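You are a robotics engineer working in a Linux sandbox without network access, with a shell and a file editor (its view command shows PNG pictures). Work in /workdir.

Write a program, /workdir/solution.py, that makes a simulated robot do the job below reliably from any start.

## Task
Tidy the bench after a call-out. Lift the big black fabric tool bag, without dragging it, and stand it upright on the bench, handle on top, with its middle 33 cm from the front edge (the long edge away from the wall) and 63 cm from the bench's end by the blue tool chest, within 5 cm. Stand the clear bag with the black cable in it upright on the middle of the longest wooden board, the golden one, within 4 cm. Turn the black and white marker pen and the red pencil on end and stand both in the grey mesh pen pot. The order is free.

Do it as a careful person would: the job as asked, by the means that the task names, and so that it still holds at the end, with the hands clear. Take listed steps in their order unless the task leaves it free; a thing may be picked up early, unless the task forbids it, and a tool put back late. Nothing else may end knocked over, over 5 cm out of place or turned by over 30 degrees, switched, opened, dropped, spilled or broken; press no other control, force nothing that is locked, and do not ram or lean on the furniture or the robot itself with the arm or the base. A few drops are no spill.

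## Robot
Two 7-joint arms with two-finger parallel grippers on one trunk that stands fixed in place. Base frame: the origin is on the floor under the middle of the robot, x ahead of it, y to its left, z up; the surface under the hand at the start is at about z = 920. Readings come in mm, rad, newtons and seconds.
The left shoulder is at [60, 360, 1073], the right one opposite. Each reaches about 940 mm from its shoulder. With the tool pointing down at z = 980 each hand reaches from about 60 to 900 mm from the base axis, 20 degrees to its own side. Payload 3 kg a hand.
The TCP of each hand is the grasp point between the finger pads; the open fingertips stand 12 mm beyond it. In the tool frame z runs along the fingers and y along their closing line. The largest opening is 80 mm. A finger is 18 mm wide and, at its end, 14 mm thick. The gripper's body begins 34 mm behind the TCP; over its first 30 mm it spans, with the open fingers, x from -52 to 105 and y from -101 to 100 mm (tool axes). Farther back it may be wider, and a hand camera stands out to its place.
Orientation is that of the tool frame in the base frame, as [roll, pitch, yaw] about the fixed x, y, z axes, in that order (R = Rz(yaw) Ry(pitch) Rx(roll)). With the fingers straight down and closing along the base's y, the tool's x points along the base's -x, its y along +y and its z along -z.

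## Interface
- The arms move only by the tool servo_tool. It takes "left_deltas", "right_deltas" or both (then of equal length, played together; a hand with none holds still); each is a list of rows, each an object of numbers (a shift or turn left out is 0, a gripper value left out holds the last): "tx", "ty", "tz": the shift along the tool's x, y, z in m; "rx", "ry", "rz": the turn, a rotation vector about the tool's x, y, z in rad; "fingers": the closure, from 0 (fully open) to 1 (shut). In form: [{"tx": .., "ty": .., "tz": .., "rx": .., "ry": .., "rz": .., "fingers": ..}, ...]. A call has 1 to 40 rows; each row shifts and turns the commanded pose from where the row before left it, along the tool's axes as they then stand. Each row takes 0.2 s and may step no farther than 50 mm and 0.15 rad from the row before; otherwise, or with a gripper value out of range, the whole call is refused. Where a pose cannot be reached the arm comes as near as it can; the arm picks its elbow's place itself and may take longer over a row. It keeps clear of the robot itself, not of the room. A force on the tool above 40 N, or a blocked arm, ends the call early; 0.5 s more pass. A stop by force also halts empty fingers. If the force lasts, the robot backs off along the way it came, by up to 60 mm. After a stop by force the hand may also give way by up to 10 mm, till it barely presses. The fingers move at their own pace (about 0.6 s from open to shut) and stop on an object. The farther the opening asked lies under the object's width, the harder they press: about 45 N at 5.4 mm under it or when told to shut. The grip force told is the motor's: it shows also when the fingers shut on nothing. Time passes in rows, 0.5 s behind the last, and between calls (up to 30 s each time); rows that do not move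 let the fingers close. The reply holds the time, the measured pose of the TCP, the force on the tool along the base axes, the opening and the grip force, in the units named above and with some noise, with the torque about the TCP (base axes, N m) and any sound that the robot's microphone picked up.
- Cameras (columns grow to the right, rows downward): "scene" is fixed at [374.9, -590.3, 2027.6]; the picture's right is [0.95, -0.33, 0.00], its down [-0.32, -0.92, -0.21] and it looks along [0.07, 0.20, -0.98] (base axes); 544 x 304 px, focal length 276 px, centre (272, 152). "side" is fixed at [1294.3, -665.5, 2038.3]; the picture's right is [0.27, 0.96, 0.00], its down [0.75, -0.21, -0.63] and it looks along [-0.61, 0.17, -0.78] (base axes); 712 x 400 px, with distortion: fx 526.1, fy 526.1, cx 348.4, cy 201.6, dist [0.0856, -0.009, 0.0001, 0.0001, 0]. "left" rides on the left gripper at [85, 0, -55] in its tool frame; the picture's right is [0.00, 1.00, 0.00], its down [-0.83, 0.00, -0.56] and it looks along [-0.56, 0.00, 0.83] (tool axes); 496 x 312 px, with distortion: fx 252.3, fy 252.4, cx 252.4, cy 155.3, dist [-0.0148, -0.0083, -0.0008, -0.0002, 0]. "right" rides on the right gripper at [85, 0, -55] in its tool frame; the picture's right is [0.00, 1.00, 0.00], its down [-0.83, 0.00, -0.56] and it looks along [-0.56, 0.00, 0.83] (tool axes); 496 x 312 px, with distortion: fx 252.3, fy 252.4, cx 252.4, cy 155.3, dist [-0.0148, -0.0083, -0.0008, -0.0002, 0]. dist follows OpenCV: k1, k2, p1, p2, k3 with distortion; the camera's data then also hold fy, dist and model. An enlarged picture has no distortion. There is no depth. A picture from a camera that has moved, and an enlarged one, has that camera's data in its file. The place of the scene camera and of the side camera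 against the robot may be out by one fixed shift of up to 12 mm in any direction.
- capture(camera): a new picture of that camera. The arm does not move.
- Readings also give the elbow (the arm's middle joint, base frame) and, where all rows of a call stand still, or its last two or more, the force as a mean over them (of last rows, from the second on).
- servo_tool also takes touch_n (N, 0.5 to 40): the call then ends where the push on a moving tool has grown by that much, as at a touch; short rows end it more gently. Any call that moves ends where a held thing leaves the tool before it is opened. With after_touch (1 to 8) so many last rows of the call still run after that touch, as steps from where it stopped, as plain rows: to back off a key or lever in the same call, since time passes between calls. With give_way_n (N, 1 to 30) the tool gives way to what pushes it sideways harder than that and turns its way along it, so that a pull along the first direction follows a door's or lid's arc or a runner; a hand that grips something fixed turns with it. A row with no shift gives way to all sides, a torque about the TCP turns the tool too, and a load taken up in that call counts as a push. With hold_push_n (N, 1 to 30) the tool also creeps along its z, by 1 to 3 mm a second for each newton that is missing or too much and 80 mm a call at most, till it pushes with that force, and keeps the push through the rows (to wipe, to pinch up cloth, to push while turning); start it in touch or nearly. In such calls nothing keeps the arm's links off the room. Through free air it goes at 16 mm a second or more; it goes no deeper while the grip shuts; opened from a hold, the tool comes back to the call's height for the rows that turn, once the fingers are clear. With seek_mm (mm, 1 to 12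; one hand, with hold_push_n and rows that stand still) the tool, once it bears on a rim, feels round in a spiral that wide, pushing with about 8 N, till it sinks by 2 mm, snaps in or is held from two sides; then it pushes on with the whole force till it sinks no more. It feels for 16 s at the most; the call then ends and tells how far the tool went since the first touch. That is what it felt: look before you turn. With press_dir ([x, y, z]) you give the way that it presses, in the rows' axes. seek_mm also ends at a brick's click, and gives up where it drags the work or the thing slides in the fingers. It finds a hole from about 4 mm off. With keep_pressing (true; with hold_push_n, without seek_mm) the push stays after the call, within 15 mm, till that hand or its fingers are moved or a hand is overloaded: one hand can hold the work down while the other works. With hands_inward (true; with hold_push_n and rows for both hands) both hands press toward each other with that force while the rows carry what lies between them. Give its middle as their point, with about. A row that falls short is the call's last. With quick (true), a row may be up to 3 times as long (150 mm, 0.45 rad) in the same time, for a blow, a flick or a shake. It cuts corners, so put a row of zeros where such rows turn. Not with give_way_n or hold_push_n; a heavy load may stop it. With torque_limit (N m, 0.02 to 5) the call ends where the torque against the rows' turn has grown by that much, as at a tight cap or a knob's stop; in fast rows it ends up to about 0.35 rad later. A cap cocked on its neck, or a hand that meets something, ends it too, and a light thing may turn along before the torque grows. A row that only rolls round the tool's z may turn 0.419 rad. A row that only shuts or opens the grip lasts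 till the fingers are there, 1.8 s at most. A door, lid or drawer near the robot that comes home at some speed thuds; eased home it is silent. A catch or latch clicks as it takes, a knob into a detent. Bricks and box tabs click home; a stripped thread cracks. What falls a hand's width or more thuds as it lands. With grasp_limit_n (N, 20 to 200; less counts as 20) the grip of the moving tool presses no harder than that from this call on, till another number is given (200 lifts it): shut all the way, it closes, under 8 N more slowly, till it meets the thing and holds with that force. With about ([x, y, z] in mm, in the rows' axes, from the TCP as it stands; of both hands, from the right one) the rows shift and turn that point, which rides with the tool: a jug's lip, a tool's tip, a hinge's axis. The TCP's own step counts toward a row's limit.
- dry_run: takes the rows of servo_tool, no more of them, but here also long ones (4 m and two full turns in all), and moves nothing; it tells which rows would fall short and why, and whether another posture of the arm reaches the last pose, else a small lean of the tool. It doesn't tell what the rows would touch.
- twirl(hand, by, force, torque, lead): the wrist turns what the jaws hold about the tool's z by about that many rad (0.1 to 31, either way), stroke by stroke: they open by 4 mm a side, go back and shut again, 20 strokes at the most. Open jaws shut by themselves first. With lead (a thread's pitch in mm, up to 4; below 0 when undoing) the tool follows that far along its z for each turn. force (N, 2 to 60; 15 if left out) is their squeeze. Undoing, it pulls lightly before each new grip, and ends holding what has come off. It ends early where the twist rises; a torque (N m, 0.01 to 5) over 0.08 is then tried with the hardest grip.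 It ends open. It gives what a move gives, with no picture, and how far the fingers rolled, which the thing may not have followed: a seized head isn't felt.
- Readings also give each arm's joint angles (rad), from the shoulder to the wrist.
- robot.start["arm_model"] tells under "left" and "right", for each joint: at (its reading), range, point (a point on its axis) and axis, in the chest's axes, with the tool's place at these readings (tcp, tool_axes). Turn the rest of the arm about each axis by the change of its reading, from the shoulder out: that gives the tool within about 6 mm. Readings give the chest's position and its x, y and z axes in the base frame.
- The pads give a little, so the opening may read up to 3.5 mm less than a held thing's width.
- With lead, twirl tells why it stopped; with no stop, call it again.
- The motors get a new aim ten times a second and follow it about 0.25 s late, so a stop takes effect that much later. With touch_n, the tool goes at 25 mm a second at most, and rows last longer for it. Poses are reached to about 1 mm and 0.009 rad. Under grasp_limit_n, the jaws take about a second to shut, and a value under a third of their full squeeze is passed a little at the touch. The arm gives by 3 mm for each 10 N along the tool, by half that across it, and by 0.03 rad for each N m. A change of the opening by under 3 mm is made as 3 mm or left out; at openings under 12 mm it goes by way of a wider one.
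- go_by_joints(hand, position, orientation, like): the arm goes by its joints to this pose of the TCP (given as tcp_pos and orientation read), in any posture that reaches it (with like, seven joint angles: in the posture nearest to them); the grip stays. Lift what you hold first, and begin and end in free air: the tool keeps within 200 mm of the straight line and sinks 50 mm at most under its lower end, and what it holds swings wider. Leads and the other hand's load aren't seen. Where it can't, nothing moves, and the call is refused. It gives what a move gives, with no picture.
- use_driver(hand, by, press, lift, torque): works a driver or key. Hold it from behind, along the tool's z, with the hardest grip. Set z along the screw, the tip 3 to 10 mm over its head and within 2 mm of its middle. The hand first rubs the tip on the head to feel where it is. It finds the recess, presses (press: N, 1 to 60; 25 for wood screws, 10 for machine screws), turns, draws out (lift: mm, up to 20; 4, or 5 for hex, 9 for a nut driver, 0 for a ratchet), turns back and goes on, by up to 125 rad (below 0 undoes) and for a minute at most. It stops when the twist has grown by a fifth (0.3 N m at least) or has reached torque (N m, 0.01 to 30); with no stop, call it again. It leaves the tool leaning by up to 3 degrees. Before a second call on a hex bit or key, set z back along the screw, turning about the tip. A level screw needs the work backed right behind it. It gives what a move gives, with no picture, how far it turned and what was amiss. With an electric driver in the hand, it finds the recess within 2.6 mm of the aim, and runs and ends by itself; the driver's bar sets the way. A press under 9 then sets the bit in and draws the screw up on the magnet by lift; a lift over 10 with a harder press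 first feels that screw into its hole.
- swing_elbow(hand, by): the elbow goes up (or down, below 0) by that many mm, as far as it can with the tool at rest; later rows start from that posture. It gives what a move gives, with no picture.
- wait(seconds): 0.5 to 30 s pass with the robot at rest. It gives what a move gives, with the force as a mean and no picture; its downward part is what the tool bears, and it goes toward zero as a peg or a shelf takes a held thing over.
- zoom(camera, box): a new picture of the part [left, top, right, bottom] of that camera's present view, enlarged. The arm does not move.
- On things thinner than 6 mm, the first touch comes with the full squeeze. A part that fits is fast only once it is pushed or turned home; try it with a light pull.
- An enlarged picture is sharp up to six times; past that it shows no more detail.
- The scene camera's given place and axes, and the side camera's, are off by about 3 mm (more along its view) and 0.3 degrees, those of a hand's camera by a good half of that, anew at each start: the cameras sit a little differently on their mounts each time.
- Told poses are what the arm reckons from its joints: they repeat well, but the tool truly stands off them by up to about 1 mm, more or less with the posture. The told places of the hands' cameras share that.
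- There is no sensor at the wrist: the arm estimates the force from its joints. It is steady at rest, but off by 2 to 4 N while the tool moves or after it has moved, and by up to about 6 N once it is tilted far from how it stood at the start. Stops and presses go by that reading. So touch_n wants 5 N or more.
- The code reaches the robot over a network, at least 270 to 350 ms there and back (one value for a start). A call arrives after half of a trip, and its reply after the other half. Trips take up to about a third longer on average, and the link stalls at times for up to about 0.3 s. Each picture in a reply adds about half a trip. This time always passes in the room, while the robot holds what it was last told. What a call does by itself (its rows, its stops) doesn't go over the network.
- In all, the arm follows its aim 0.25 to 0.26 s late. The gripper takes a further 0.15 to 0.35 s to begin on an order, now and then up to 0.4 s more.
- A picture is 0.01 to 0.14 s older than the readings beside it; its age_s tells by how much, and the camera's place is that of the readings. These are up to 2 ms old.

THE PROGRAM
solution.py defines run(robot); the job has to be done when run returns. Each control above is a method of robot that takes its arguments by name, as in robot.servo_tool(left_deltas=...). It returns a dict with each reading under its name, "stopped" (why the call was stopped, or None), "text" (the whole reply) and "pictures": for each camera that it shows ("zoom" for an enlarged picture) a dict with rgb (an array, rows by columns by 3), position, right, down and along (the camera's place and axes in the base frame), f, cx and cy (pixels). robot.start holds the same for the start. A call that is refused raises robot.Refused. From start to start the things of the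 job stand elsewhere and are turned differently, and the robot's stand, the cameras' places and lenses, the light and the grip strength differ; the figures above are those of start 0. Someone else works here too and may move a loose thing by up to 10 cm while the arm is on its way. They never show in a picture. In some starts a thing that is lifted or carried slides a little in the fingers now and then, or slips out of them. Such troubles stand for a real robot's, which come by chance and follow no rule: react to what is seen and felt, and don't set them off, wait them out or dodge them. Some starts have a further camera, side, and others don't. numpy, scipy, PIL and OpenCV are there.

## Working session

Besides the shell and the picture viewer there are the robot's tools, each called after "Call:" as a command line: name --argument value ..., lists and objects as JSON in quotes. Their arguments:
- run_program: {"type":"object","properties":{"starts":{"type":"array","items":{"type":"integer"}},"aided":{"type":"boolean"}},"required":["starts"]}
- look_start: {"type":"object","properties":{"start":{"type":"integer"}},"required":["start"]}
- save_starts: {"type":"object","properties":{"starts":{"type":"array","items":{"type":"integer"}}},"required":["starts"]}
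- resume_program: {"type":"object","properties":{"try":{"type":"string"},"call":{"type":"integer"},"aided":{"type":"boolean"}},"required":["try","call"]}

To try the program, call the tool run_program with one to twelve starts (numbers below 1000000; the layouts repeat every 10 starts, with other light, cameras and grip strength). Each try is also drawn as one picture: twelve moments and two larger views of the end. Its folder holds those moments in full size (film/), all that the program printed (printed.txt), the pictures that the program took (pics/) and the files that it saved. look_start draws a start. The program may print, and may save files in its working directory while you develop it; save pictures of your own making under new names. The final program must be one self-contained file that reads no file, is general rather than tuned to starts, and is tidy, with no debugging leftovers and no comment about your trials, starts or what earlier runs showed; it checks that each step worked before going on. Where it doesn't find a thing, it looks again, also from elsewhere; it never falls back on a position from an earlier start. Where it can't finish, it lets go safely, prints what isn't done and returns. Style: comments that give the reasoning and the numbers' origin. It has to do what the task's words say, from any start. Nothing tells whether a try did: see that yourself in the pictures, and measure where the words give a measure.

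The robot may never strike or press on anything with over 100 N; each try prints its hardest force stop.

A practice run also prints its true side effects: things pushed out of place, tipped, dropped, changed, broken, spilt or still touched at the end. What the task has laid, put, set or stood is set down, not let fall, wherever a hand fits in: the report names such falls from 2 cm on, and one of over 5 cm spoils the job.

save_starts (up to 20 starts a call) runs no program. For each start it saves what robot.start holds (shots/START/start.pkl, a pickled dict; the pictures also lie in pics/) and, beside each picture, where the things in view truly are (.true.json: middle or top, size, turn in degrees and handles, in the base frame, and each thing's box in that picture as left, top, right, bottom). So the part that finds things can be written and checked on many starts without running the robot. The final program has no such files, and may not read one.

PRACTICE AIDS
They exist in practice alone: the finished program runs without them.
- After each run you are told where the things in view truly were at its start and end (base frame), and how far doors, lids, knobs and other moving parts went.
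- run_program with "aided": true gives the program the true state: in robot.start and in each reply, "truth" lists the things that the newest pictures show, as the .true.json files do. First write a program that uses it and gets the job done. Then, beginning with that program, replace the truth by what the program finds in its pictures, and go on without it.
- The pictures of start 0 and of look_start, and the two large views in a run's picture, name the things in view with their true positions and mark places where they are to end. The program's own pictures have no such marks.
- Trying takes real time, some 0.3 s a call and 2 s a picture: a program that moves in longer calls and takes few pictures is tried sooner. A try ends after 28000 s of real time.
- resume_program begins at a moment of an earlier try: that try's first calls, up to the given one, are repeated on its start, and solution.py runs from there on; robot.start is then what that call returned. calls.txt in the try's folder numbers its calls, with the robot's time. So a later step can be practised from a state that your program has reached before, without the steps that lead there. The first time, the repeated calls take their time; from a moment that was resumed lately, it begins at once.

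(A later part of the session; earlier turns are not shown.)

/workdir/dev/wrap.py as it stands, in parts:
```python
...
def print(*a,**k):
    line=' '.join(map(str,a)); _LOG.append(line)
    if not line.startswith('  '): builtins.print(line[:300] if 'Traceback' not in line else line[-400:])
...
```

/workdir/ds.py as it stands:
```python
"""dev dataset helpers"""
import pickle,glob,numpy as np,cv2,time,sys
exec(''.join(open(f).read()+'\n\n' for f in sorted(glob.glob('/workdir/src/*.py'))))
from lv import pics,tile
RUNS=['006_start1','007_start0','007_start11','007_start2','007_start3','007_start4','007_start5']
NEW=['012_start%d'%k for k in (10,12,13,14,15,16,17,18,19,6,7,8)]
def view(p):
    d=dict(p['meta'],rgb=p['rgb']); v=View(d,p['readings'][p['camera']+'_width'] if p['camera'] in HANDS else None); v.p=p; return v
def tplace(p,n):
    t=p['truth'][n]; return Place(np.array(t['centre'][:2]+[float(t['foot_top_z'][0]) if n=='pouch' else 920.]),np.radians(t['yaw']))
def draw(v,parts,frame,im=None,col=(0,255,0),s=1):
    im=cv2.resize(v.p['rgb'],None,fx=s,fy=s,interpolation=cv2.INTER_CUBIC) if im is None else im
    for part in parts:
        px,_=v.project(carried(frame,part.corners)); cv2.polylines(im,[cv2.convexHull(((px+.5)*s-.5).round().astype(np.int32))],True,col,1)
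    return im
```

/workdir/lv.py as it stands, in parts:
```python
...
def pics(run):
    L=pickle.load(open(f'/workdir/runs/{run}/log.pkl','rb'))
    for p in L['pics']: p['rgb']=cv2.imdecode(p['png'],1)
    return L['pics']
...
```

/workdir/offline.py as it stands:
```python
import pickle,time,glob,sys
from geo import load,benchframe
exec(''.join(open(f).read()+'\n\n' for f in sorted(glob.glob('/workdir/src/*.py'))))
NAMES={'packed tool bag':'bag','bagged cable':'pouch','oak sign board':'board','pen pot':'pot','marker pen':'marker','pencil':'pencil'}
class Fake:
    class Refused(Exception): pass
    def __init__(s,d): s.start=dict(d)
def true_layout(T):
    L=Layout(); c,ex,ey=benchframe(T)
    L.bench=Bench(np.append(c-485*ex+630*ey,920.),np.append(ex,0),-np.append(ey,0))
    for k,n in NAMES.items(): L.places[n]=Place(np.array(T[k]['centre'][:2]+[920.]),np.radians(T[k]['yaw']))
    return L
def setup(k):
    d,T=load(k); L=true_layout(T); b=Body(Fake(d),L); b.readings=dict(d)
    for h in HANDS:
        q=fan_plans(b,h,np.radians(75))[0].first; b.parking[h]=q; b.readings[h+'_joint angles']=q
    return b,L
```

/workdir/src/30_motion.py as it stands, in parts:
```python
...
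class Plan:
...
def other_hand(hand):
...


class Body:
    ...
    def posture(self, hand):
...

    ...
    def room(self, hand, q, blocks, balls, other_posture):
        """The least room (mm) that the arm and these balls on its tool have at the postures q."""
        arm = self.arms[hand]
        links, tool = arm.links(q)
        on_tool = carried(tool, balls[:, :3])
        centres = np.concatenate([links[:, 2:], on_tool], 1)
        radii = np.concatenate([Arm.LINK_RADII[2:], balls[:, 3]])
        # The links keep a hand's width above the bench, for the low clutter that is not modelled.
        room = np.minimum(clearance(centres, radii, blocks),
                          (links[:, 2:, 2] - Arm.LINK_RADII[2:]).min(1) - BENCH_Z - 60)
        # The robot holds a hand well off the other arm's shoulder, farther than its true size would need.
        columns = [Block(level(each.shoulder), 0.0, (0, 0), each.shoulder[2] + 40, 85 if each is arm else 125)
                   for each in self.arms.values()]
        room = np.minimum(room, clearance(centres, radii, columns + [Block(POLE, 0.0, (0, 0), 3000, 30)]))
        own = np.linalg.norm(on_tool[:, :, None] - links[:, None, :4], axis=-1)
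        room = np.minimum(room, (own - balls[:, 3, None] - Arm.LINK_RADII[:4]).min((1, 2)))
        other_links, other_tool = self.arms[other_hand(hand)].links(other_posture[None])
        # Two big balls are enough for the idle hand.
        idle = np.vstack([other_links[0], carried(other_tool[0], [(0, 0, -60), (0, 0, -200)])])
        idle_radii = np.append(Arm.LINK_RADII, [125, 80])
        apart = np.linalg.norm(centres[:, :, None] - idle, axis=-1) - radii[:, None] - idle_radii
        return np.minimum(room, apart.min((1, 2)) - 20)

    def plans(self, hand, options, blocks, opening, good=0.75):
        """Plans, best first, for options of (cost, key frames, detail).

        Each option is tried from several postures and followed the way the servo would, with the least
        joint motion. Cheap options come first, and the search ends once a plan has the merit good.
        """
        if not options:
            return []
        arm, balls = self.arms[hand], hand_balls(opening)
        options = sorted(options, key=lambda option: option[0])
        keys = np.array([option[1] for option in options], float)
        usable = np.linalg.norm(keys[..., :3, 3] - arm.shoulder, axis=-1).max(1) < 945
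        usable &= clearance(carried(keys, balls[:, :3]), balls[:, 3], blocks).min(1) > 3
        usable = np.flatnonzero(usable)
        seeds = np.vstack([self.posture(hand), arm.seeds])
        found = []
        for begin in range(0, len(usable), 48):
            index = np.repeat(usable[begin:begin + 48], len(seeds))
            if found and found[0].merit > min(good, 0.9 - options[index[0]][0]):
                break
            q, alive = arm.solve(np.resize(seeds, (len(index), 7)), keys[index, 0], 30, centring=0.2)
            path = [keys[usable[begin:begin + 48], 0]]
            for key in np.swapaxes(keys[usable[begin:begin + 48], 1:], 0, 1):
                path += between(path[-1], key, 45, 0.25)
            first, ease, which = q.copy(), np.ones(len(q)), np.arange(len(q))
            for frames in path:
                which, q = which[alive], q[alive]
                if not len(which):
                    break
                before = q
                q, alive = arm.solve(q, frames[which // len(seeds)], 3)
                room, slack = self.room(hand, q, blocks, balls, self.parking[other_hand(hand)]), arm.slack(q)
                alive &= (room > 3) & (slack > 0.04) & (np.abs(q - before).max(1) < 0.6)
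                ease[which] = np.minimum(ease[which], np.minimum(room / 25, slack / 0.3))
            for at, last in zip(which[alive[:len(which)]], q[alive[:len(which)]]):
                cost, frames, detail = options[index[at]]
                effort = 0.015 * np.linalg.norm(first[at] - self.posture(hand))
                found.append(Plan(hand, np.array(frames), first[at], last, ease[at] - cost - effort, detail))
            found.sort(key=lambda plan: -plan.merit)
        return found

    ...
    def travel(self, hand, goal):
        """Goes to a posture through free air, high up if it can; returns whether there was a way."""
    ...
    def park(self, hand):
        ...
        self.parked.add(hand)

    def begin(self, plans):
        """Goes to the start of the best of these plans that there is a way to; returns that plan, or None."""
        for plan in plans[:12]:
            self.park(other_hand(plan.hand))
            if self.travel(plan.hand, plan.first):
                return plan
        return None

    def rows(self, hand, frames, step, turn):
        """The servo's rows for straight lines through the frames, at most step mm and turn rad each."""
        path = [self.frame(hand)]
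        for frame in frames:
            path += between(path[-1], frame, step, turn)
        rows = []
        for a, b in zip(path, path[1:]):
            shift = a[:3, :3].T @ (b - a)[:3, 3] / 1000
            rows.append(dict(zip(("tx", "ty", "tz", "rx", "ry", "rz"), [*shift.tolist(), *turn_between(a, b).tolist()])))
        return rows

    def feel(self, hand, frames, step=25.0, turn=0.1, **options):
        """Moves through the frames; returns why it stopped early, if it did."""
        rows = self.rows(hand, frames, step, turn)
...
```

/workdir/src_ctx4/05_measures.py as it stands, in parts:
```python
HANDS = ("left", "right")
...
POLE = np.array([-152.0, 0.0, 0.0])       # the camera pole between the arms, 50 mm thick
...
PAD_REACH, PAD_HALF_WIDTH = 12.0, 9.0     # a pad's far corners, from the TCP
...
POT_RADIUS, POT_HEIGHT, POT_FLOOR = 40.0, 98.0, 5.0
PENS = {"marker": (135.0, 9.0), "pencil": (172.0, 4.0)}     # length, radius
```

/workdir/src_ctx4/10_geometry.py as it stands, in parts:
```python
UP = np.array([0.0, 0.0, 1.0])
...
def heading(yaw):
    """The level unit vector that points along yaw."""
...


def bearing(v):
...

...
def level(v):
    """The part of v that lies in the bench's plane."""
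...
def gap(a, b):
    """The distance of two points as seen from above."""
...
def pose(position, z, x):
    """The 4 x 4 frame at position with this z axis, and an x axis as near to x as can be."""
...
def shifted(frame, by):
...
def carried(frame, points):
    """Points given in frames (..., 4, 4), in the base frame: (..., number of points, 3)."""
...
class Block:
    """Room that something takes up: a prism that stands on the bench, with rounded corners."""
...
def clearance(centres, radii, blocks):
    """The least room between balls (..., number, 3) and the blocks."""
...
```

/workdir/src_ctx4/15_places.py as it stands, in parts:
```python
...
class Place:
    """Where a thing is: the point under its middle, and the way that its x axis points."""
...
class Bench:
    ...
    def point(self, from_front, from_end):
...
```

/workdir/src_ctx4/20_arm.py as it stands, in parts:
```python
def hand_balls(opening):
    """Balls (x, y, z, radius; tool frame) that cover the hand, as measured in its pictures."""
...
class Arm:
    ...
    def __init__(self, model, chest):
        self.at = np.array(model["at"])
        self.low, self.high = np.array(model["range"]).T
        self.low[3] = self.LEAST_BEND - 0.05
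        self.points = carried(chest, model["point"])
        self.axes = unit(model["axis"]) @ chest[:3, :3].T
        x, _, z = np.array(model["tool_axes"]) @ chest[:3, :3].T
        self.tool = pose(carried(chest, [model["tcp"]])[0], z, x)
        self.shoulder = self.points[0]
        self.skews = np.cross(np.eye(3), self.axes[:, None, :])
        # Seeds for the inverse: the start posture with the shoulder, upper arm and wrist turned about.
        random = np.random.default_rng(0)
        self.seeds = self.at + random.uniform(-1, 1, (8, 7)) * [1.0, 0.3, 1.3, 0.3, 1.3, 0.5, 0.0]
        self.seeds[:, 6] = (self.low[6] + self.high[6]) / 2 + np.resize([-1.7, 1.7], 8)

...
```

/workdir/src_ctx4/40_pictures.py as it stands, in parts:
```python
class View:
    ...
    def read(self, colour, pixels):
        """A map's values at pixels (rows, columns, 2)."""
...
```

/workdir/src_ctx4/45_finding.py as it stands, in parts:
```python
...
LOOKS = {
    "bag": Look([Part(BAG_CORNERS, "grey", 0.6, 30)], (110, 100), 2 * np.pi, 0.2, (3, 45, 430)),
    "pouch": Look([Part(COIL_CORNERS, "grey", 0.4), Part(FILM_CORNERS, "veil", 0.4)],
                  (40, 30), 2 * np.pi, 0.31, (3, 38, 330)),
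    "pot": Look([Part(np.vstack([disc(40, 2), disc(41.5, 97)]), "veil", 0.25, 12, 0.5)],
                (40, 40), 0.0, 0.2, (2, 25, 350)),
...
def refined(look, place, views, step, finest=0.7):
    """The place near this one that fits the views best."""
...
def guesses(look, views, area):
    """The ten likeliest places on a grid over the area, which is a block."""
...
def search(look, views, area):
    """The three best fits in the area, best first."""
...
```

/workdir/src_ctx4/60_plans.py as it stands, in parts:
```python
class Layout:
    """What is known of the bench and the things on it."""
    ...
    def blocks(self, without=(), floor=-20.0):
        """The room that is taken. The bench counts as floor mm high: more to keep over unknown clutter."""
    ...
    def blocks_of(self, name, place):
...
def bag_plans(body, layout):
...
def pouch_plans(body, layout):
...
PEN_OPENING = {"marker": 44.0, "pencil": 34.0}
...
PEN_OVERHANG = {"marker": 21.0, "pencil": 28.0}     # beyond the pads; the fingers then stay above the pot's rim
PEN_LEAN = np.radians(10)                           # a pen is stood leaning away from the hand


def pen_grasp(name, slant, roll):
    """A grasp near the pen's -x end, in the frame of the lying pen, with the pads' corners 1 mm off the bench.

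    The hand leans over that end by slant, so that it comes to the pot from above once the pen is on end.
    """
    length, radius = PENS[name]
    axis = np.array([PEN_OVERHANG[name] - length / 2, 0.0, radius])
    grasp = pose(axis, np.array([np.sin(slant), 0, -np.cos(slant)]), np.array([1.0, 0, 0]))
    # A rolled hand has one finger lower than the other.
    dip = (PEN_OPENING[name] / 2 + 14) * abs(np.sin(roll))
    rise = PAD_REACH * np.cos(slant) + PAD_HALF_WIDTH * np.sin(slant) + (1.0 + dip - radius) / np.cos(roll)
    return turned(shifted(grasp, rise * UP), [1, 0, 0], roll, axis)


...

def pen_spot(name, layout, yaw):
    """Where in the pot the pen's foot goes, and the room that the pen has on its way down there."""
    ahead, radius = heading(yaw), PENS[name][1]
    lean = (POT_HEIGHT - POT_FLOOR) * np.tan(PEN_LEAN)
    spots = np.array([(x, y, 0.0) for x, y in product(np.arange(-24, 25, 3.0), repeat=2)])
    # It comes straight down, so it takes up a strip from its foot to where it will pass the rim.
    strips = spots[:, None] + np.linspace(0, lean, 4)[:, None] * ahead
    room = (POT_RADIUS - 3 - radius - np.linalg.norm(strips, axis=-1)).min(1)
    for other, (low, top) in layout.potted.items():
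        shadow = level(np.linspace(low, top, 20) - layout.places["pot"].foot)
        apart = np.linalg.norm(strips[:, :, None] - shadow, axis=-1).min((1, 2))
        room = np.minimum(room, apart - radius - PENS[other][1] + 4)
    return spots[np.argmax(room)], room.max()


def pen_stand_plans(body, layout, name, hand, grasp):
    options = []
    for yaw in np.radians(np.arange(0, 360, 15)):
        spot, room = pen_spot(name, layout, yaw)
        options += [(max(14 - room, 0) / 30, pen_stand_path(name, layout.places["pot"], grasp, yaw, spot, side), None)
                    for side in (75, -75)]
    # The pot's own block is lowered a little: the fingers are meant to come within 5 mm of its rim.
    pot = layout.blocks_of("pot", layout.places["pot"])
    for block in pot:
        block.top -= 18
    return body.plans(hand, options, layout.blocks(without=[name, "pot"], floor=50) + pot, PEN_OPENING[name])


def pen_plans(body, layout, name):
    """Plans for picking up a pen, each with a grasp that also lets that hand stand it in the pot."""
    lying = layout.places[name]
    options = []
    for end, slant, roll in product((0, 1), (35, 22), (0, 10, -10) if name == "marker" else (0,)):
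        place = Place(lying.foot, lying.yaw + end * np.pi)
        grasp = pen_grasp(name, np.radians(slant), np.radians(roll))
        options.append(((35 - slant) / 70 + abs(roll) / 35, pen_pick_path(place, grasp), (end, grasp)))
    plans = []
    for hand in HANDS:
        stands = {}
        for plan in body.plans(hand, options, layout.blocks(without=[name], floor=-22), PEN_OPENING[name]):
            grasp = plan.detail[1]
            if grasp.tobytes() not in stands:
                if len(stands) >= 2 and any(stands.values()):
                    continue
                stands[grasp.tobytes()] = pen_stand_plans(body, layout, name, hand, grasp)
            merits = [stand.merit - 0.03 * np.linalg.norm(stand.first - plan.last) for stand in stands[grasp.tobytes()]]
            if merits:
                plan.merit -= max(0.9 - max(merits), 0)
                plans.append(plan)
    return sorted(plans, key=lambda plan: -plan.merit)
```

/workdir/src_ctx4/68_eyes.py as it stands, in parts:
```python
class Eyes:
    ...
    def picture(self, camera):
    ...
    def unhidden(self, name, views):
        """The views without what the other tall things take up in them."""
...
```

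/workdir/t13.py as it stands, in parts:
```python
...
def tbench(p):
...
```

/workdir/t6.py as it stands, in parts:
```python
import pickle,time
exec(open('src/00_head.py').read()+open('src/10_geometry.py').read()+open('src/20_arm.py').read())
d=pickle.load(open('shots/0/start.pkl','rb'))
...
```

View /workdir/v/a.png

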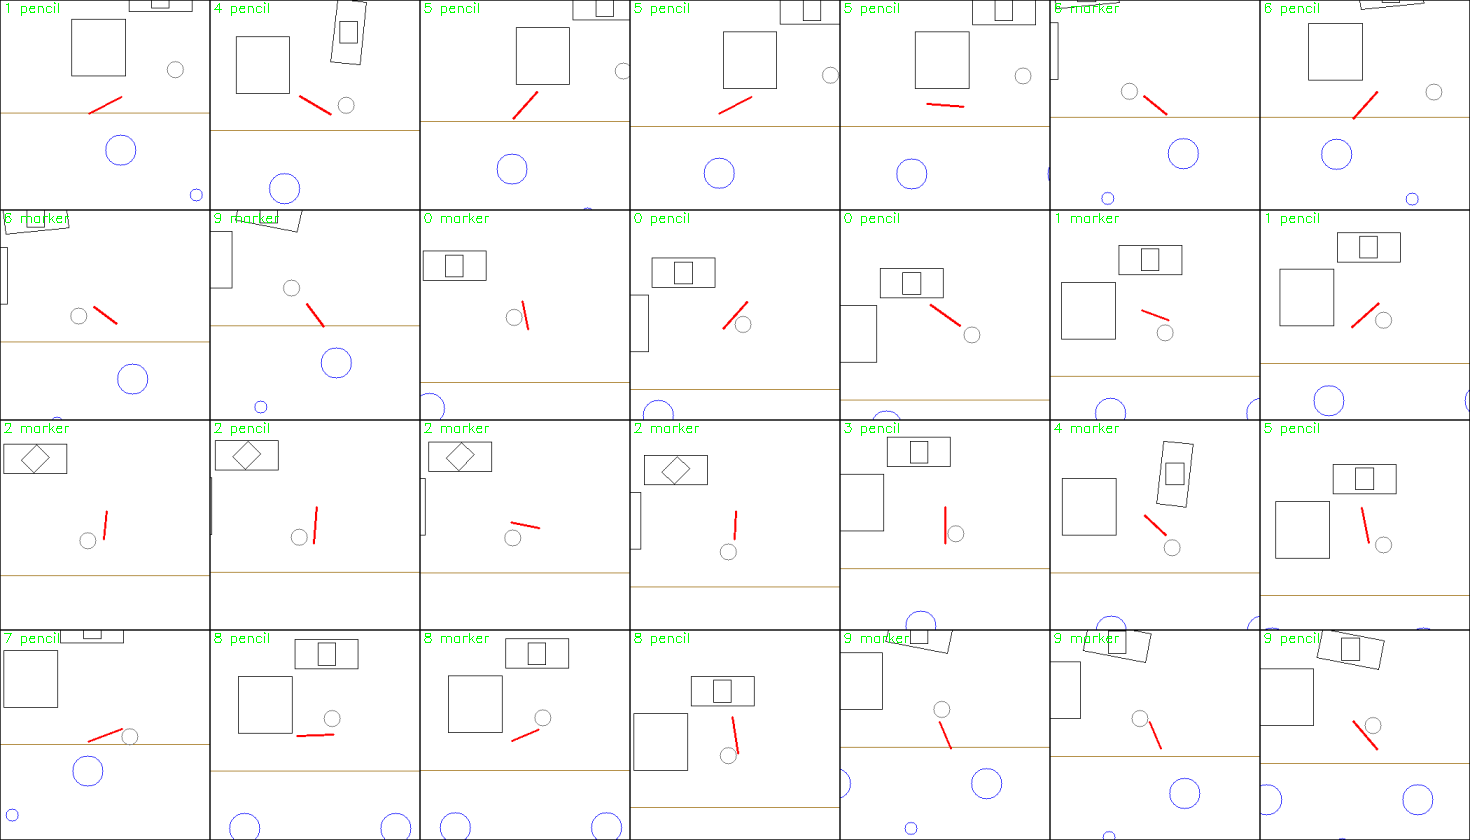

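```bash
cd /workdir; python - <<'EOF'
p='src/60_plans.py'; s=open(p).read()
a=s.index('def pen_grasp'); b=s.index('def pen_spot')
s=s[:a]+'''def pen_grasp(name, slant, side, farther):
    """A grasp near the pen's -x end, in the frame of the lying pen, with the pads' corners 1 mm off the bench.

    The hand leans over that end by slant, so that it comes to the pot from above once the pen is on end.
    Its camera is over the pen (side 1) or beyond the end (side -1).
    """
    height = PAD_REACH * np.cos(slant) + PAD_HALF_WIDTH * abs(np.sin(slant)) + 1.0
    return pose(np.array([PEN_OVERHANG[name] + farther - PENS[name][0] / 2, 0.0, height]),
                np.array([np.sin(slant), 0, -np.cos(slant)]), np.array([side, 0.0, 0.0]))


def pen_pick_path(place, grasp):
    tool = place.frame @ grasp
    return [shifted(tool, 150 * UP), tool, shifted(tool, 150 * UP)]


def pen_stand_path(name, pot, grasp, yaw, spot, side):
    """The tool's key frames for standing the held pen in the pot with its foot at spot, leaning towards yaw."""
    length, radius = PENS[name]
    ahead = heading(yaw)
    pen = pose(pot.foot + POT_FLOOR * UP + spot, -ahead * np.cos(PEN_LEAN) + UP * np.sin(PEN_LEAN), -UP)
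    tool = pen @ shifted(grasp, [-length / 2, 0, -radius])
    above = shifted(tool, (POT_HEIGHT + 50) * UP)
    # The pot is looked at from one side, for the held pen hides the middle of the picture.
    back = -np.sign(grasp[0, 0]) * ahead
    look = pose(pot.foot + (POT_HEIGHT + length + 55) * UP + 45 * back + side * np.cross(UP, ahead), -UP, back)
    away = shifted(tool, -60 * tool[:3, 2])
    return [look, above, tool, away, shifted(away, 110 * UP)]


'''+s[b:]
a=s.index('def pen_stand_plans')
s=s[:a]+'''def pen_stand_plans(body, layout, name, hand, grasp):
    pot, balls = layout.blocks_of("pot", layout.places["pot"]), hand_balls(PEN_OPENING[name])
    options = []
    for yaw in np.radians(np.arange(0, 360, 15)):
        spot, room = pen_spot(name, layout, yaw)
        for side in (75, -75):
            frames = pen_stand_path(name, layout.places["pot"], grasp, yaw, spot, side)
            if clearance(carried(frames[2], balls[:, :3]), balls[:, 3], pot[:1]) > 2:
                options.append((max(14 - room, 0) / 30, frames, None))
    # The hand is meant to come near the pot's rim, so the pot counts as lower when plans are rated.
    for block in pot:
        block.top -= 18
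    return body.plans(hand, options, layout.blocks(without=[name, "pot"], floor=50) + pot, PEN_OPENING[name])


def pen_plans(body, layout, name):
    """Plans for picking up a pen, each with a grasp that also lets that hand stand it in the pot."""
    lying = layout.places[name]
    options = []
    # The pencil is long enough to be held farther from its end.
    for end, (cost, slant, side), farther in product((0, 1), PEN_GRASPS, (0, 25) if name == "pencil" else (0,)):
        grasp = pen_grasp(name, np.radians(slant), side, farther)
        options.append((cost + farther / 200, pen_pick_path(Place(lying.foot, lying.yaw + end * np.pi), grasp), (end, grasp)))
    picks = [plan for hand in HANDS for plan in
             body.plans(hand, options, layout.blocks(without=[name], floor=-22), PEN_OPENING[name])]
    plans, stands = [], {}
    for plan in sorted(picks, key=lambda plan: -plan.merit):
        key = plan.hand, plan.detail[1].tobytes()
        if key not in stands:
            if len(stands) >= 3 and any(plan.merit < better.merit + 0.1 for better in plans):
                continue
            stands[key] = pen_stand_plans(body, layout, name, plan.hand, plan.detail[1])
        merits = [stand.merit - 0.03 * np.linalg.norm(stand.first - plan.last) for stand in stands[key]]
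        if merits:
            plan.merit -= max(0.9 - max(merits), 0)
            plans.append(plan)
    return sorted(plans, key=lambda plan: -plan.merit)
'''
s=s.replace('''PEN_LEAN = np.radians(10)                           # a pen is stood leaning away from the hand
''','''PEN_LEAN = np.radians(10)                           # a pen is stood leaning away from the hand
# Cost, slant (degrees) and side of the grasps; any more slant would put the hand's body on the bench.
PEN_GRASPS = [(0.0, 35, 1), (0.15, 22, 1), (0.2, 45, 1), (0.3, 20, -1), (0.35, 10, 1), (0.35, 8, -1), (0.45, -5, -1)]
''')
open(p,'w').write(s)
EOF
export OMP_NUM_THREADS=1 OPENBLAS_NUM_THREADS=1; (python t23.py near 0 10 10 > v/near.txt 2>&1 &) ; python t23.py free 0 10 10; sleep 25; cat v/near.txt; python t24.py free near
```

```text
0  m0.98 p0.91 m0.55 p0.90 m0.98 p0.85 m0.81 p0.79 m0.99 p0.10
1  m0.97 p0.02 m0.96 p0.39 m0.97 p0.35 m0.98 p0.16 m0.98 p0.38
2  m0.96 p0.90 m0.78 p0.90 m0.82 p0.87 m0.96 p0.41 m0.96 p0.92
3  m0.97 p0.90 m0.97 p0.71 m0.97 p0.55 m0.96 p0.57 m0.96 p0.71
4  m0.97 p0.47 m0.97 p-0.35 m0.97 p0.26 m0.98 p0.84 m0.97 p0.18
5  m0.96 p0.49 m0.96 p-0.18 m0.96 p-0.27 m0.97 p---- m0.96 p0.55
6  m0.63 p0.71 m0.45 p0.78 m---- p-0.53 m0.44 p0.90 m---- p0.70
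7  m0.98 p0.88 m0.98 p0.85 m0.97 p0.86 m0.98 p0.86 m0.99 p0.84
8  m0.97 p0.66 m0.98 p0.71 m0.98 p0.62 m0.97 p0.88 m0.97 p-0.12
9  m---- p0.84 m0.70 p0.83 m0.69 p0.81 m-0.32 p0.88 m---- p0.86
none 0.05 <0.2 0.15 time 2.0 4.3
0  m-0.26 p0.48 m---- p-0.01 m0.36 p0.83 m0.98 p0.48 m0.96 p-0.45
1  m0.96 p0.87 m---- p-0.00 m0.97 p0.75 m0.80 p0.33 m0.96 p0.77
2  m0.44 p0.85 m---- p-1.22 m---- p0.84 m---- p0.40 m0.17 p0.88
3  m0.96 p0.36 m0.42 p0.90 m0.97 p0.66 m0.97 p0.75 m0.45 p0.83
4  m-0.25 p0.66 m0.45 p0.87 m0.68 p0.90 m0.97 p0.53 m-0.28 p0.62
5  m0.96 p0.17 m0.98 p0.89 m0.78 p0.59 m0.83 p-0.09 m0.95 p0.82
6  m0.77 p0.77 m0.64 p0.85 m0.62 p0.86 m0.97 p0.35 m0.97 p0.45
7  m0.97 p0.04 m0.97 p0.84 m0.77 p0.84 m0.98 p---- m0.86 p0.87
8  m0.75 p---- m-0.29 p0.88 m0.96 p0.84 m0.98 p0.88 m---- p-0.79
9  m-0.36 p0.85 m0.59 p0.88 m0.97 p0.85 m-0.32 p0.84 m0.43 p-0.05
none 0.08 <0.2 0.24 time 1.8 5.4
```

View /workdir/v/a.png

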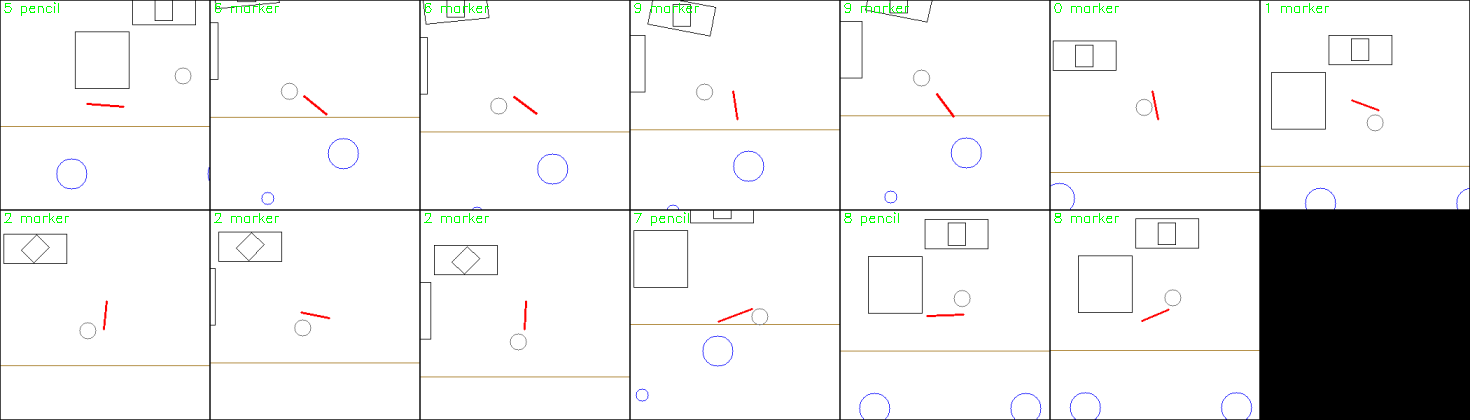

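```bash
cd /workdir; grep -h "moved" runs/01[34]_start*/full.txt runs/013_start*/printed.txt 2>/dev/null| grep -v "tilt [1-9][0-9]" | grep -E "marker|pencil|pot |board" | cut -c1-150 | head; cat > t25.py <<'EOF'
from offline import *
for k in range(int(sys.argv[1]),int(sys.argv[2])):
    b,L=setup(k); m=lambda p:f"{p[0].merit:5.2f}{p[0].hand[0]}" if p else ' ---- '
    s=f"{k} first: bag{m(bag_plans(b,L))} pouch{m(pouch_plans(b,L))} marker{m(pen_plans(b,L,'marker'))} pencil{m(pen_plans(b,L,'pencil'))}"
    L.places['bag']=Place(L.bench.point(314,646),bearing(L.bench.inward)); s+=f" | after bag: pouch{m(pouch_plans(b,L))}"
    L.places['pouch']=Place(L.places['board'].foot+18*UP,0.)
    print(s,f"| last: marker{m(pen_plans(b,L,'marker'))} pencil{m(pen_plans(b,L,'pencil'))}",flush=True)
EOF
export OMP_NUM_THREADS=1 OPENBLAS_NUM_THREADS=1; (python t25.py 10 20 > v/b.txt 2>&1 &) ; python t25.py 0 10; sleep 8; cat v/b.txt
```

```text
  ~ call 158 servo_tool: pencil moved [ 14. -93.   0.] to [281.0, -590.0, 924.0] yaw -64.0->-65.0 tilt 0 hand dist 60 t=354.1
0 first: bag 0.97r pouch 0.98r marker 0.99r pencil 0.98r | after bag: pouch 0.98r | last: marker 0.99r pencil 0.98r
1 first: bag 0.97l pouch 0.93l marker 0.98r pencil ----  | after bag: pouch 0.93l | last: marker 0.98r pencil ---- 
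2 first: bag 0.98l pouch 0.76l marker ----  pencil 0.79l | after bag: pouch 0.88l | last: marker 0.96l pencil 0.81l
3 first: bag 0.54l pouch 0.40l marker 0.96l pencil 0.77r | after bag: pouch 0.85l | last: marker 0.96l pencil 0.86l
4 first: bag 0.97l pouch 0.85l marker ----  pencil 0.28r | after bag: pouch 0.85l | last: marker 0.97l pencil 0.38l
5 first: bag 0.97l pouch 0.85r marker 0.70l pencil 0.74r | after bag: pouch 0.85r | last: marker 0.97l pencil 0.79r
6 first: bag 0.97l pouch 0.36r marker 0.50r pencil ----  | after bag: pouch 0.81l | last: marker 0.50r pencil 0.97l
7 first: bag 0.97r pouch 0.87r marker 0.67r pencil ----  | after bag: pouch 0.98r | last: marker 0.67r pencil 0.53r
8 first: bag 0.97l pouch 0.45r marker 0.91l pencil 0.78r | after bag: pouch 0.45r | last: marker 0.95l pencil 0.78r
9 first: bag 0.97l pouch 0.82r marker 0.63r pencil 0.97r | after bag: pouch 0.82r | last: marker 0.63r pencil 0.97r
10 first: bag 0.97r pouch 0.98r marker 0.99r pencil 0.98r | after bag: pouch 0.98r | last: marker 0.99r pencil 0.98r
11 first: bag 0.97l pouch 0.93l marker 0.98r pencil ----  | after bag: pouch 0.93l | last: marker 0.98r pencil ---- 
12 first: bag 0.98l pouch 0.76l marker ----  pencil 0.79l | after bag: pouch 0.88l | last: marker 0.96l pencil 0.81l
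13 first: bag 0.51l pouch 0.38l marker 0.96l pencil 0.77r | after bag: pouch 0.85l | last: marker 0.96l pencil 0.86l
14 first: bag 0.97l pouch 0.84l marker ----  pencil 0.28r | after bag: pouch 0.84l | last: marker 0.97l pencil 0.38l
15 first: bag 0.97l pouch 0.85r marker 0.70l pencil 0.73r | after bag: pouch 0.85r | last: marker 0.97l pencil 0.79r
16 first: bag 0.97l pouch 0.36r marker 0.50r pencil ----  | after bag: pouch 0.81l | last: marker 0.50r pencil 0.97l
17 first: bag 0.97r pouch 0.87r marker 0.67r pencil ----  | after bag: pouch 0.98r | last: marker 0.67r pencil 0.54r
18 first: bag 0.97l pouch 0.45r marker 0.89l pencil 0.78r | after bag: pouch 0.45r | last: marker 0.95l pencil 0.78r
19 first: bag 0.97l pouch 0.82r marker 0.67r pencil 0.97r | after bag: pouch 0.82r | last: marker 0.67r pencil 0.97r
```

```bash
cd /workdir; grep -h "begin pencil" runs/014_start11/full.txt; python - <<'EOF'
p='src/30_motion.py'; s=open(p).read()
s=s.replace('''        # The robot holds a hand well off the other arm's shoulder, farther than its true size would need.
        columns = [Block(level(each.shoulder), 0.0, (0, 0), each.shoulder[2] + 40, 85 if each is arm else 125)
                   for each in self.arms.values()]
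        room = np.minimum(room, clearance(centres, radii, columns + [Block(POLE, 0.0, (0, 0), 3000, 30)]))
''','''        trunk = [each.column for each in self.arms.values()] + [Block(POLE, 0.0, (0, 0), 3000, 30)]
        room = np.minimum(room, clearance(centres, radii, trunk))
''')
s=s.replace('''                ease[which] = np.minimum(ease[which], np.minimum(room / 25, slack / 0.3))
''','''                # The robot may hold a hand as far as 70 mm off the other arm's shoulder.
                crowding = clearance(carried(frames, balls[:, :3]), balls[:, 3], [self.arms[other_hand(hand)].column])
                ease[which] = np.min([ease[which], room / 25, slack / 0.3, crowding[which // len(seeds)] / 70], 0)
''')
open(p,'w').write(s)
p='src/20_arm.py'; s=open(p).read()
s=s.replace('''        self.shoulder = self.points[0]
''','''        self.shoulder = self.points[0]
        self.column = Block(level(self.shoulder), 0.0, (0, 0), self.shoulder[2] + 40, 85)
''')
open(p,'w').write(s)
EOF
cat > t26.py <<'EOF'
from offline import *
for k,n in ((1,'pencil'),(6,'marker'),(9,'marker'),(4,'pencil'),(7,'pencil')):
    b,L=setup(k); p=L.places[n]; print(k,n,p.foot,np.degrees(p.yaw),'pot',L.places['pot'].foot)
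    for st in (0,1):
        if st: L.places['bag']=Place(L.bench.point(314,646),bearing(L.bench.inward)); L.places['pouch']=Place(L.places['board'].foot+18*UP,0.)
        seen=set()
        for pl in pen_plans(b,L,n):
            g=pl.detail[1]; key=(pl.hand,pl.detail[0],round(np.degrees(np.arcsin(g[0,2]))),int(np.sign(g[0,0])),round(g[0,3]))
            if key not in seen and len(seen)<4: seen.add(key); print('  ',st,key,round(pl.merit,2))
EOF
python t26.py
```

```text
  c156 begin pencil right merit 0.63 t=346
  c168 begin pencil right merit 0.85 t=375
1 pencil [301. 418. 920.] 72.0 pot [443.  98. 920.]
   1 ('right', 0, 35, 1, -58) 0.27
   1 ('right', 0, 22, 1, -58) 0.18
   1 ('right', 0, 22, 1, -33) -0.52
6 marker [ 283. -219.  920.] -22.0 pot [ 358. -103.  920.]
   0 ('right', 1, 45, 1, -46) 0.5
   0 ('right', 1, 35, 1, -46) 0.5
   0 ('left', 1, 35, 1, -46) 0.49
   0 ('left', 0, 35, 1, -46) 0.46
   1 ('right', 1, 45, 1, -46) 0.5
   1 ('right', 1, 35, 1, -46) 0.5
   1 ('left', 1, 35, 1, -46) 0.49
   1 ('left', 0, 35, 1, -46) 0.46
9 marker [ 275. -254.  920.] 134.0 pot [ 414. -148.  920.]
   0 ('right', 0, 45, 1, -46) 0.63
   0 ('right', 0, 35, 1, -46) 0.59
   1 ('right', 0, 45, 1, -46) 0.63
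   1 ('right', 0, 35, 1, -46) 0.59
4 pencil [390. 238. 920.] -124.0 pot [456.  67. 920.]
   0 ('right', 1, 20, -1, -33) 0.28
   0 ('right', 1, 8, -1, -33) -0.06
   0 ('left', 1, 22, 1, -33) -0.31
   0 ('right', 1, 22, 1, -33) -0.39
   1 ('left', 0, 20, -1, -33) 0.38
   1 ('left', 1, 20, -1, -33) 0.25
   1 ('left', 0, 10, 1, -58) 0.05
   1 ('left', 0, 22, 1, -33) 0.01
7 pencil [ 308. -414.  920.] -121.0 pot [ 224. -559.  920.]
   1 ('right', 0, 35, 1, -33) 0.53
   1 ('right', 0, 22, 1, -58) 0.37
   1 ('right', 0, 20, -1, -58) 0.34
```

```bash
cd /workdir; python - <<'EOF'
p='src/30_motion.py'; s=open(p).read()
s=s.replace('''                # The robot may hold a hand as far as 70 mm off the other arm's shoulder.
                crowding = clearance(carried(frames, balls[:, :3]), balls[:, 3], [self.arms[other_hand(hand)].column])
                ease[which] = np.min([ease[which], room / 25, slack / 0.3, crowding[which // len(seeds)] / 70], 0)
''','''                ease[which] = np.minimum(ease[which], np.minimum(room / 25, slack / 0.3))
''')
s=s.replace('''        options = sorted(options, key=lambda option: option[0])
        keys = np.array([option[1] for option in options], float)
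        usable = np.linalg.norm(keys[..., :3, 3] - arm.shoulder, axis=-1).max(1) < 945
        usable &= clearance(carried(keys, balls[:, :3]), balls[:, 3], blocks).min(1) > 3
        usable = np.flatnonzero(usable)
''','''        keys = np.array([option[1] for option in options], float)
        centres = carried(keys, balls[:, :3])
        # The robot may hold a hand as far as 70 mm off the other arm's shoulder.
        crowding = 1 - clearance(centres, balls[:, 3], [self.arms[other_hand(hand)].column]).min(1) / 70
        costs = np.array([option[0] for option in options]) + 0.5 * np.maximum(crowding, 0)
        usable = np.flatnonzero((np.linalg.norm(keys[..., :3, 3] - arm.shoulder, axis=-1).max(1) < 945)
                                & (clearance(centres, balls[:, 3], blocks).min(1) > 3))
        usable = usable[np.argsort(costs[usable], kind="stable")]
''')
s=s.replace("0.9 - options[index[0]][0])","0.9 - costs[index[0]])")
s=s.replace('''                cost, frames, detail = options[index[at]]
                effort = 0.015 * np.linalg.norm(first[at] - self.posture(hand))
                found.append(Plan(hand, np.array(frames), first[at], last, ease[at] - cost - effort, detail))
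''','''                merit = ease[at] - costs[index[at]] - 0.015 * np.linalg.norm(first[at] - self.posture(hand))
                found.append(Plan(hand, keys[index[at]], first[at], last, merit, options[index[at]][2]))
''')
a=s.index("    def begin(self, plans):"); b=s.index("    def rows(")
s=s[:a]+'''    def begin(self, plans):
        """Goes to the start of the best of these plans that the robot can follow; returns that plan, or None."""
        for _ in range(12):
            if not plans:
                break
            plan, *plans = plans
            self.park(other_hand(plan.hand))
            if self.travel(plan.hand, plan.first) and self.reaches(plan.hand, plan.frames):
                return plan
            plans = [other for other in plans if other.hand != plan.hand or np.abs(other.first - plan.first).max() > 0.5
                     or not np.allclose(other.frames, plan.frames)]
        return None

    def reaches(self, hand, frames):
        """Asks the robot whether it can take the tool through these frames."""
        if len(frames) == 1:
            return True
        rows = self.rows(hand, frames, 120, 0.5)[:40]
        return "fall short" not in self.robot.dry_run(**{f"{hand}_deltas": rows})["text"]

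'''+s[b:]
open(p,'w').write(s)
EOF
cat > t27.py <<'EOF'
from ds import *
run,name=sys.argv[1:3]; P=[p for p in pics(run) if p['call']<int(sys.argv[3])]
V=[view(p) for p in P if p['tag']=='survey']
from t13 import tbench
EOF
sed -n 1,30p t13.py | cut -c1-220; grep -n "pencil" runs/014_start14/full.txt | head -20 | cut -c1-150
```

```text
from ds import *
cv2.setNumThreads(1)
def tbench(p):
    b=p['truth']['bench wing top']; ex=heading(np.radians(b['yaw']+90)); ey=np.cross(UP,ex); return Bench(np.array(b['top'])-485*ex+630*ey,ex,-ey)
if __name__=='__main__':
  for run in (NEW+RUNS)[int(sys.argv[1])::2]:
    P=pics(run); S=[]
    for p in P:
        if p['tag']=='survey' and p['camera']!='zoom': S.append(p)
        if len([q for q in S if q['camera'] in HANDS])==6: break
    if len(sys.argv)>2: S=[p for p in S if p['camera']!='side']
    V=[view(p) for p in S]; last=S[-1]; B=tbench(last); out=[run[-7:]]; hide=[]
    for n,look in LOOKS.items():
        t0=time.time()
        if n=='bag': mid=np.array([450,0,920.]); reach=950; ok=lambda x:(np.linalg.norm(level(x),axis=-1)<1200)&(x[...,0]>100)
        else: mid=B.point(350,750); reach=800; ok=lambda x:(B.depth(x)>0)&(B.depth(x)<750)&((x-B.corner)@B.along>0)&((x-B.corner)@B.along<1450)
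        f=search(look,[v.without(hide) for v in V],mid,reach,ok); T=tplace(last,n)
        if f is None: out.append(n+' NONE'); continue
        e=np.linalg.inv(T.frame)@np.append(f.foot,1)
        out.append(f"{n[:4]} {e[0]:.0f},{e[1]:.0f},{np.degrees(wrap(f.yaw-T.yaw,look.period)) if look.period else 0:.0f}° {f.score:.2f} {time.time()-t0:.0f}s|")
        if n in('bag','pouch'): hide.append(carried(f.frame,look.parts[-1].corners*1.05))
    print(*out,flush=True)
8:  c54 examine pencil guess[-663,144,35° s0.20] -> ok [-680,-1,24° s0.26] n=1
26:Trouble: no way to handle the pencil was found
28:  c141 examine pencil guess[-680,-1,24° s0.26] -> ok [-657,152,32° s0.22] n=1
47:Trouble: no way to handle the pencil was found
49:  c208 examine pencil guess[-657,152,32° s0.22] -> ok [-684,118,51° s0.22] n=1
61:Trouble: no way to handle the pencil was found
63:  c263 examine pencil guess[-684,118,51° s0.22] -> ok [-686,116,51° s0.22] n=1
64:Not done: ['pouch', 'marker', 'pencil']
```

```bash
cd /workdir; cat > t27.py <<'EOF'
"""overview guesses for pens: rank and score of the true one"""
from ds import *
from t13 import tbench
import os
runs=sorted(os.path.basename(r) for r in glob.glob('runs/'+sys.argv[1]))
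for run in runs:
    P=pics(run); S=[]
    for p in P:
        if p['tag'].startswith('examine'): break
        if p['tag']=='survey': S.append(p)
    V=[view(p) for p in S]; last=S[-1]; L=Layout(); L.bench=tbench(last)
    for n in ('bag','pouch','pot'): L.places[n]=tplace(last,n)
    class E(Eyes):
        def __init__(s): s.layout=L
    out=run
    for name in sys.argv[2:]:
        U=E().unhidden(name,V); T=tplace(last,name); look=LOOKS[name]
        G=guesses(look,U,L.bench.work_area); F=search(look,U,L.bench.work_area)
        out+=f" | {name} guess {[i for i,g in enumerate(G) if gap(g.foot,T.foot)<45]} "+' '.join(f"{'*' if gap(f.foot,T.foot)<45 else ''}{f.score:.2f}" for f in F)+f" true {refined(look,T,[v for v in U if v.on_hand],4).score:.2f}"
    print(out,flush=True)
EOF
python t27.py '014_start*' pencil marker; python lv.py 014_start14 4 372 1 0-30
```

```text
014_start0 | pencil guess [0] *0.42 *0.41 0.21 true 0.42 | marker guess [0] *0.51 0.25 0.14 true 0.51
014_start11 | pencil guess [1] *0.32 0.21 0.17 true 0.32 | marker guess [0] *0.47 0.16 0.14 true 0.47
014_start14 | pencil guess [3] 0.21 0.19 0.17 true 0.12 | marker guess [0] *0.32 0.14 0.12 true 0.32
014_start2 | pencil guess [2] *0.47 0.35 *0.34 true 0.47 | marker guess [0] *0.45 0.22 0.21 true 0.45
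014_start3 | pencil guess [3] *0.55 *0.44 0.30 true 0.55 | marker guess [0] *0.52 0.14 0.11 true 0.52
014_start5 | pencil guess [1] *0.29 0.23 0.16 true 0.29 | marker guess [0] *0.49 0.24 0.16 true 0.49
014_start6 | pencil guess [0] *0.62 *0.55 *0.47 true 0.62 | marker guess [0] *0.43 0.20 0.17 true 0.43
014_start7 | pencil guess [1] *0.34 0.25 0.17 true 0.34 | marker guess [0] *0.46 0.17 0.17 true 0.46
014_start8 | pencil guess [0] *0.62 0.16 0.10 true 0.62 | marker guess [0] *0.44 0.14 0.13 true 0.44
014_start9 | pencil guess [2] *0.44 0.23 0.20 true 0.48 | marker guess [5] *0.34 0.25 0.17 true 0.34
```

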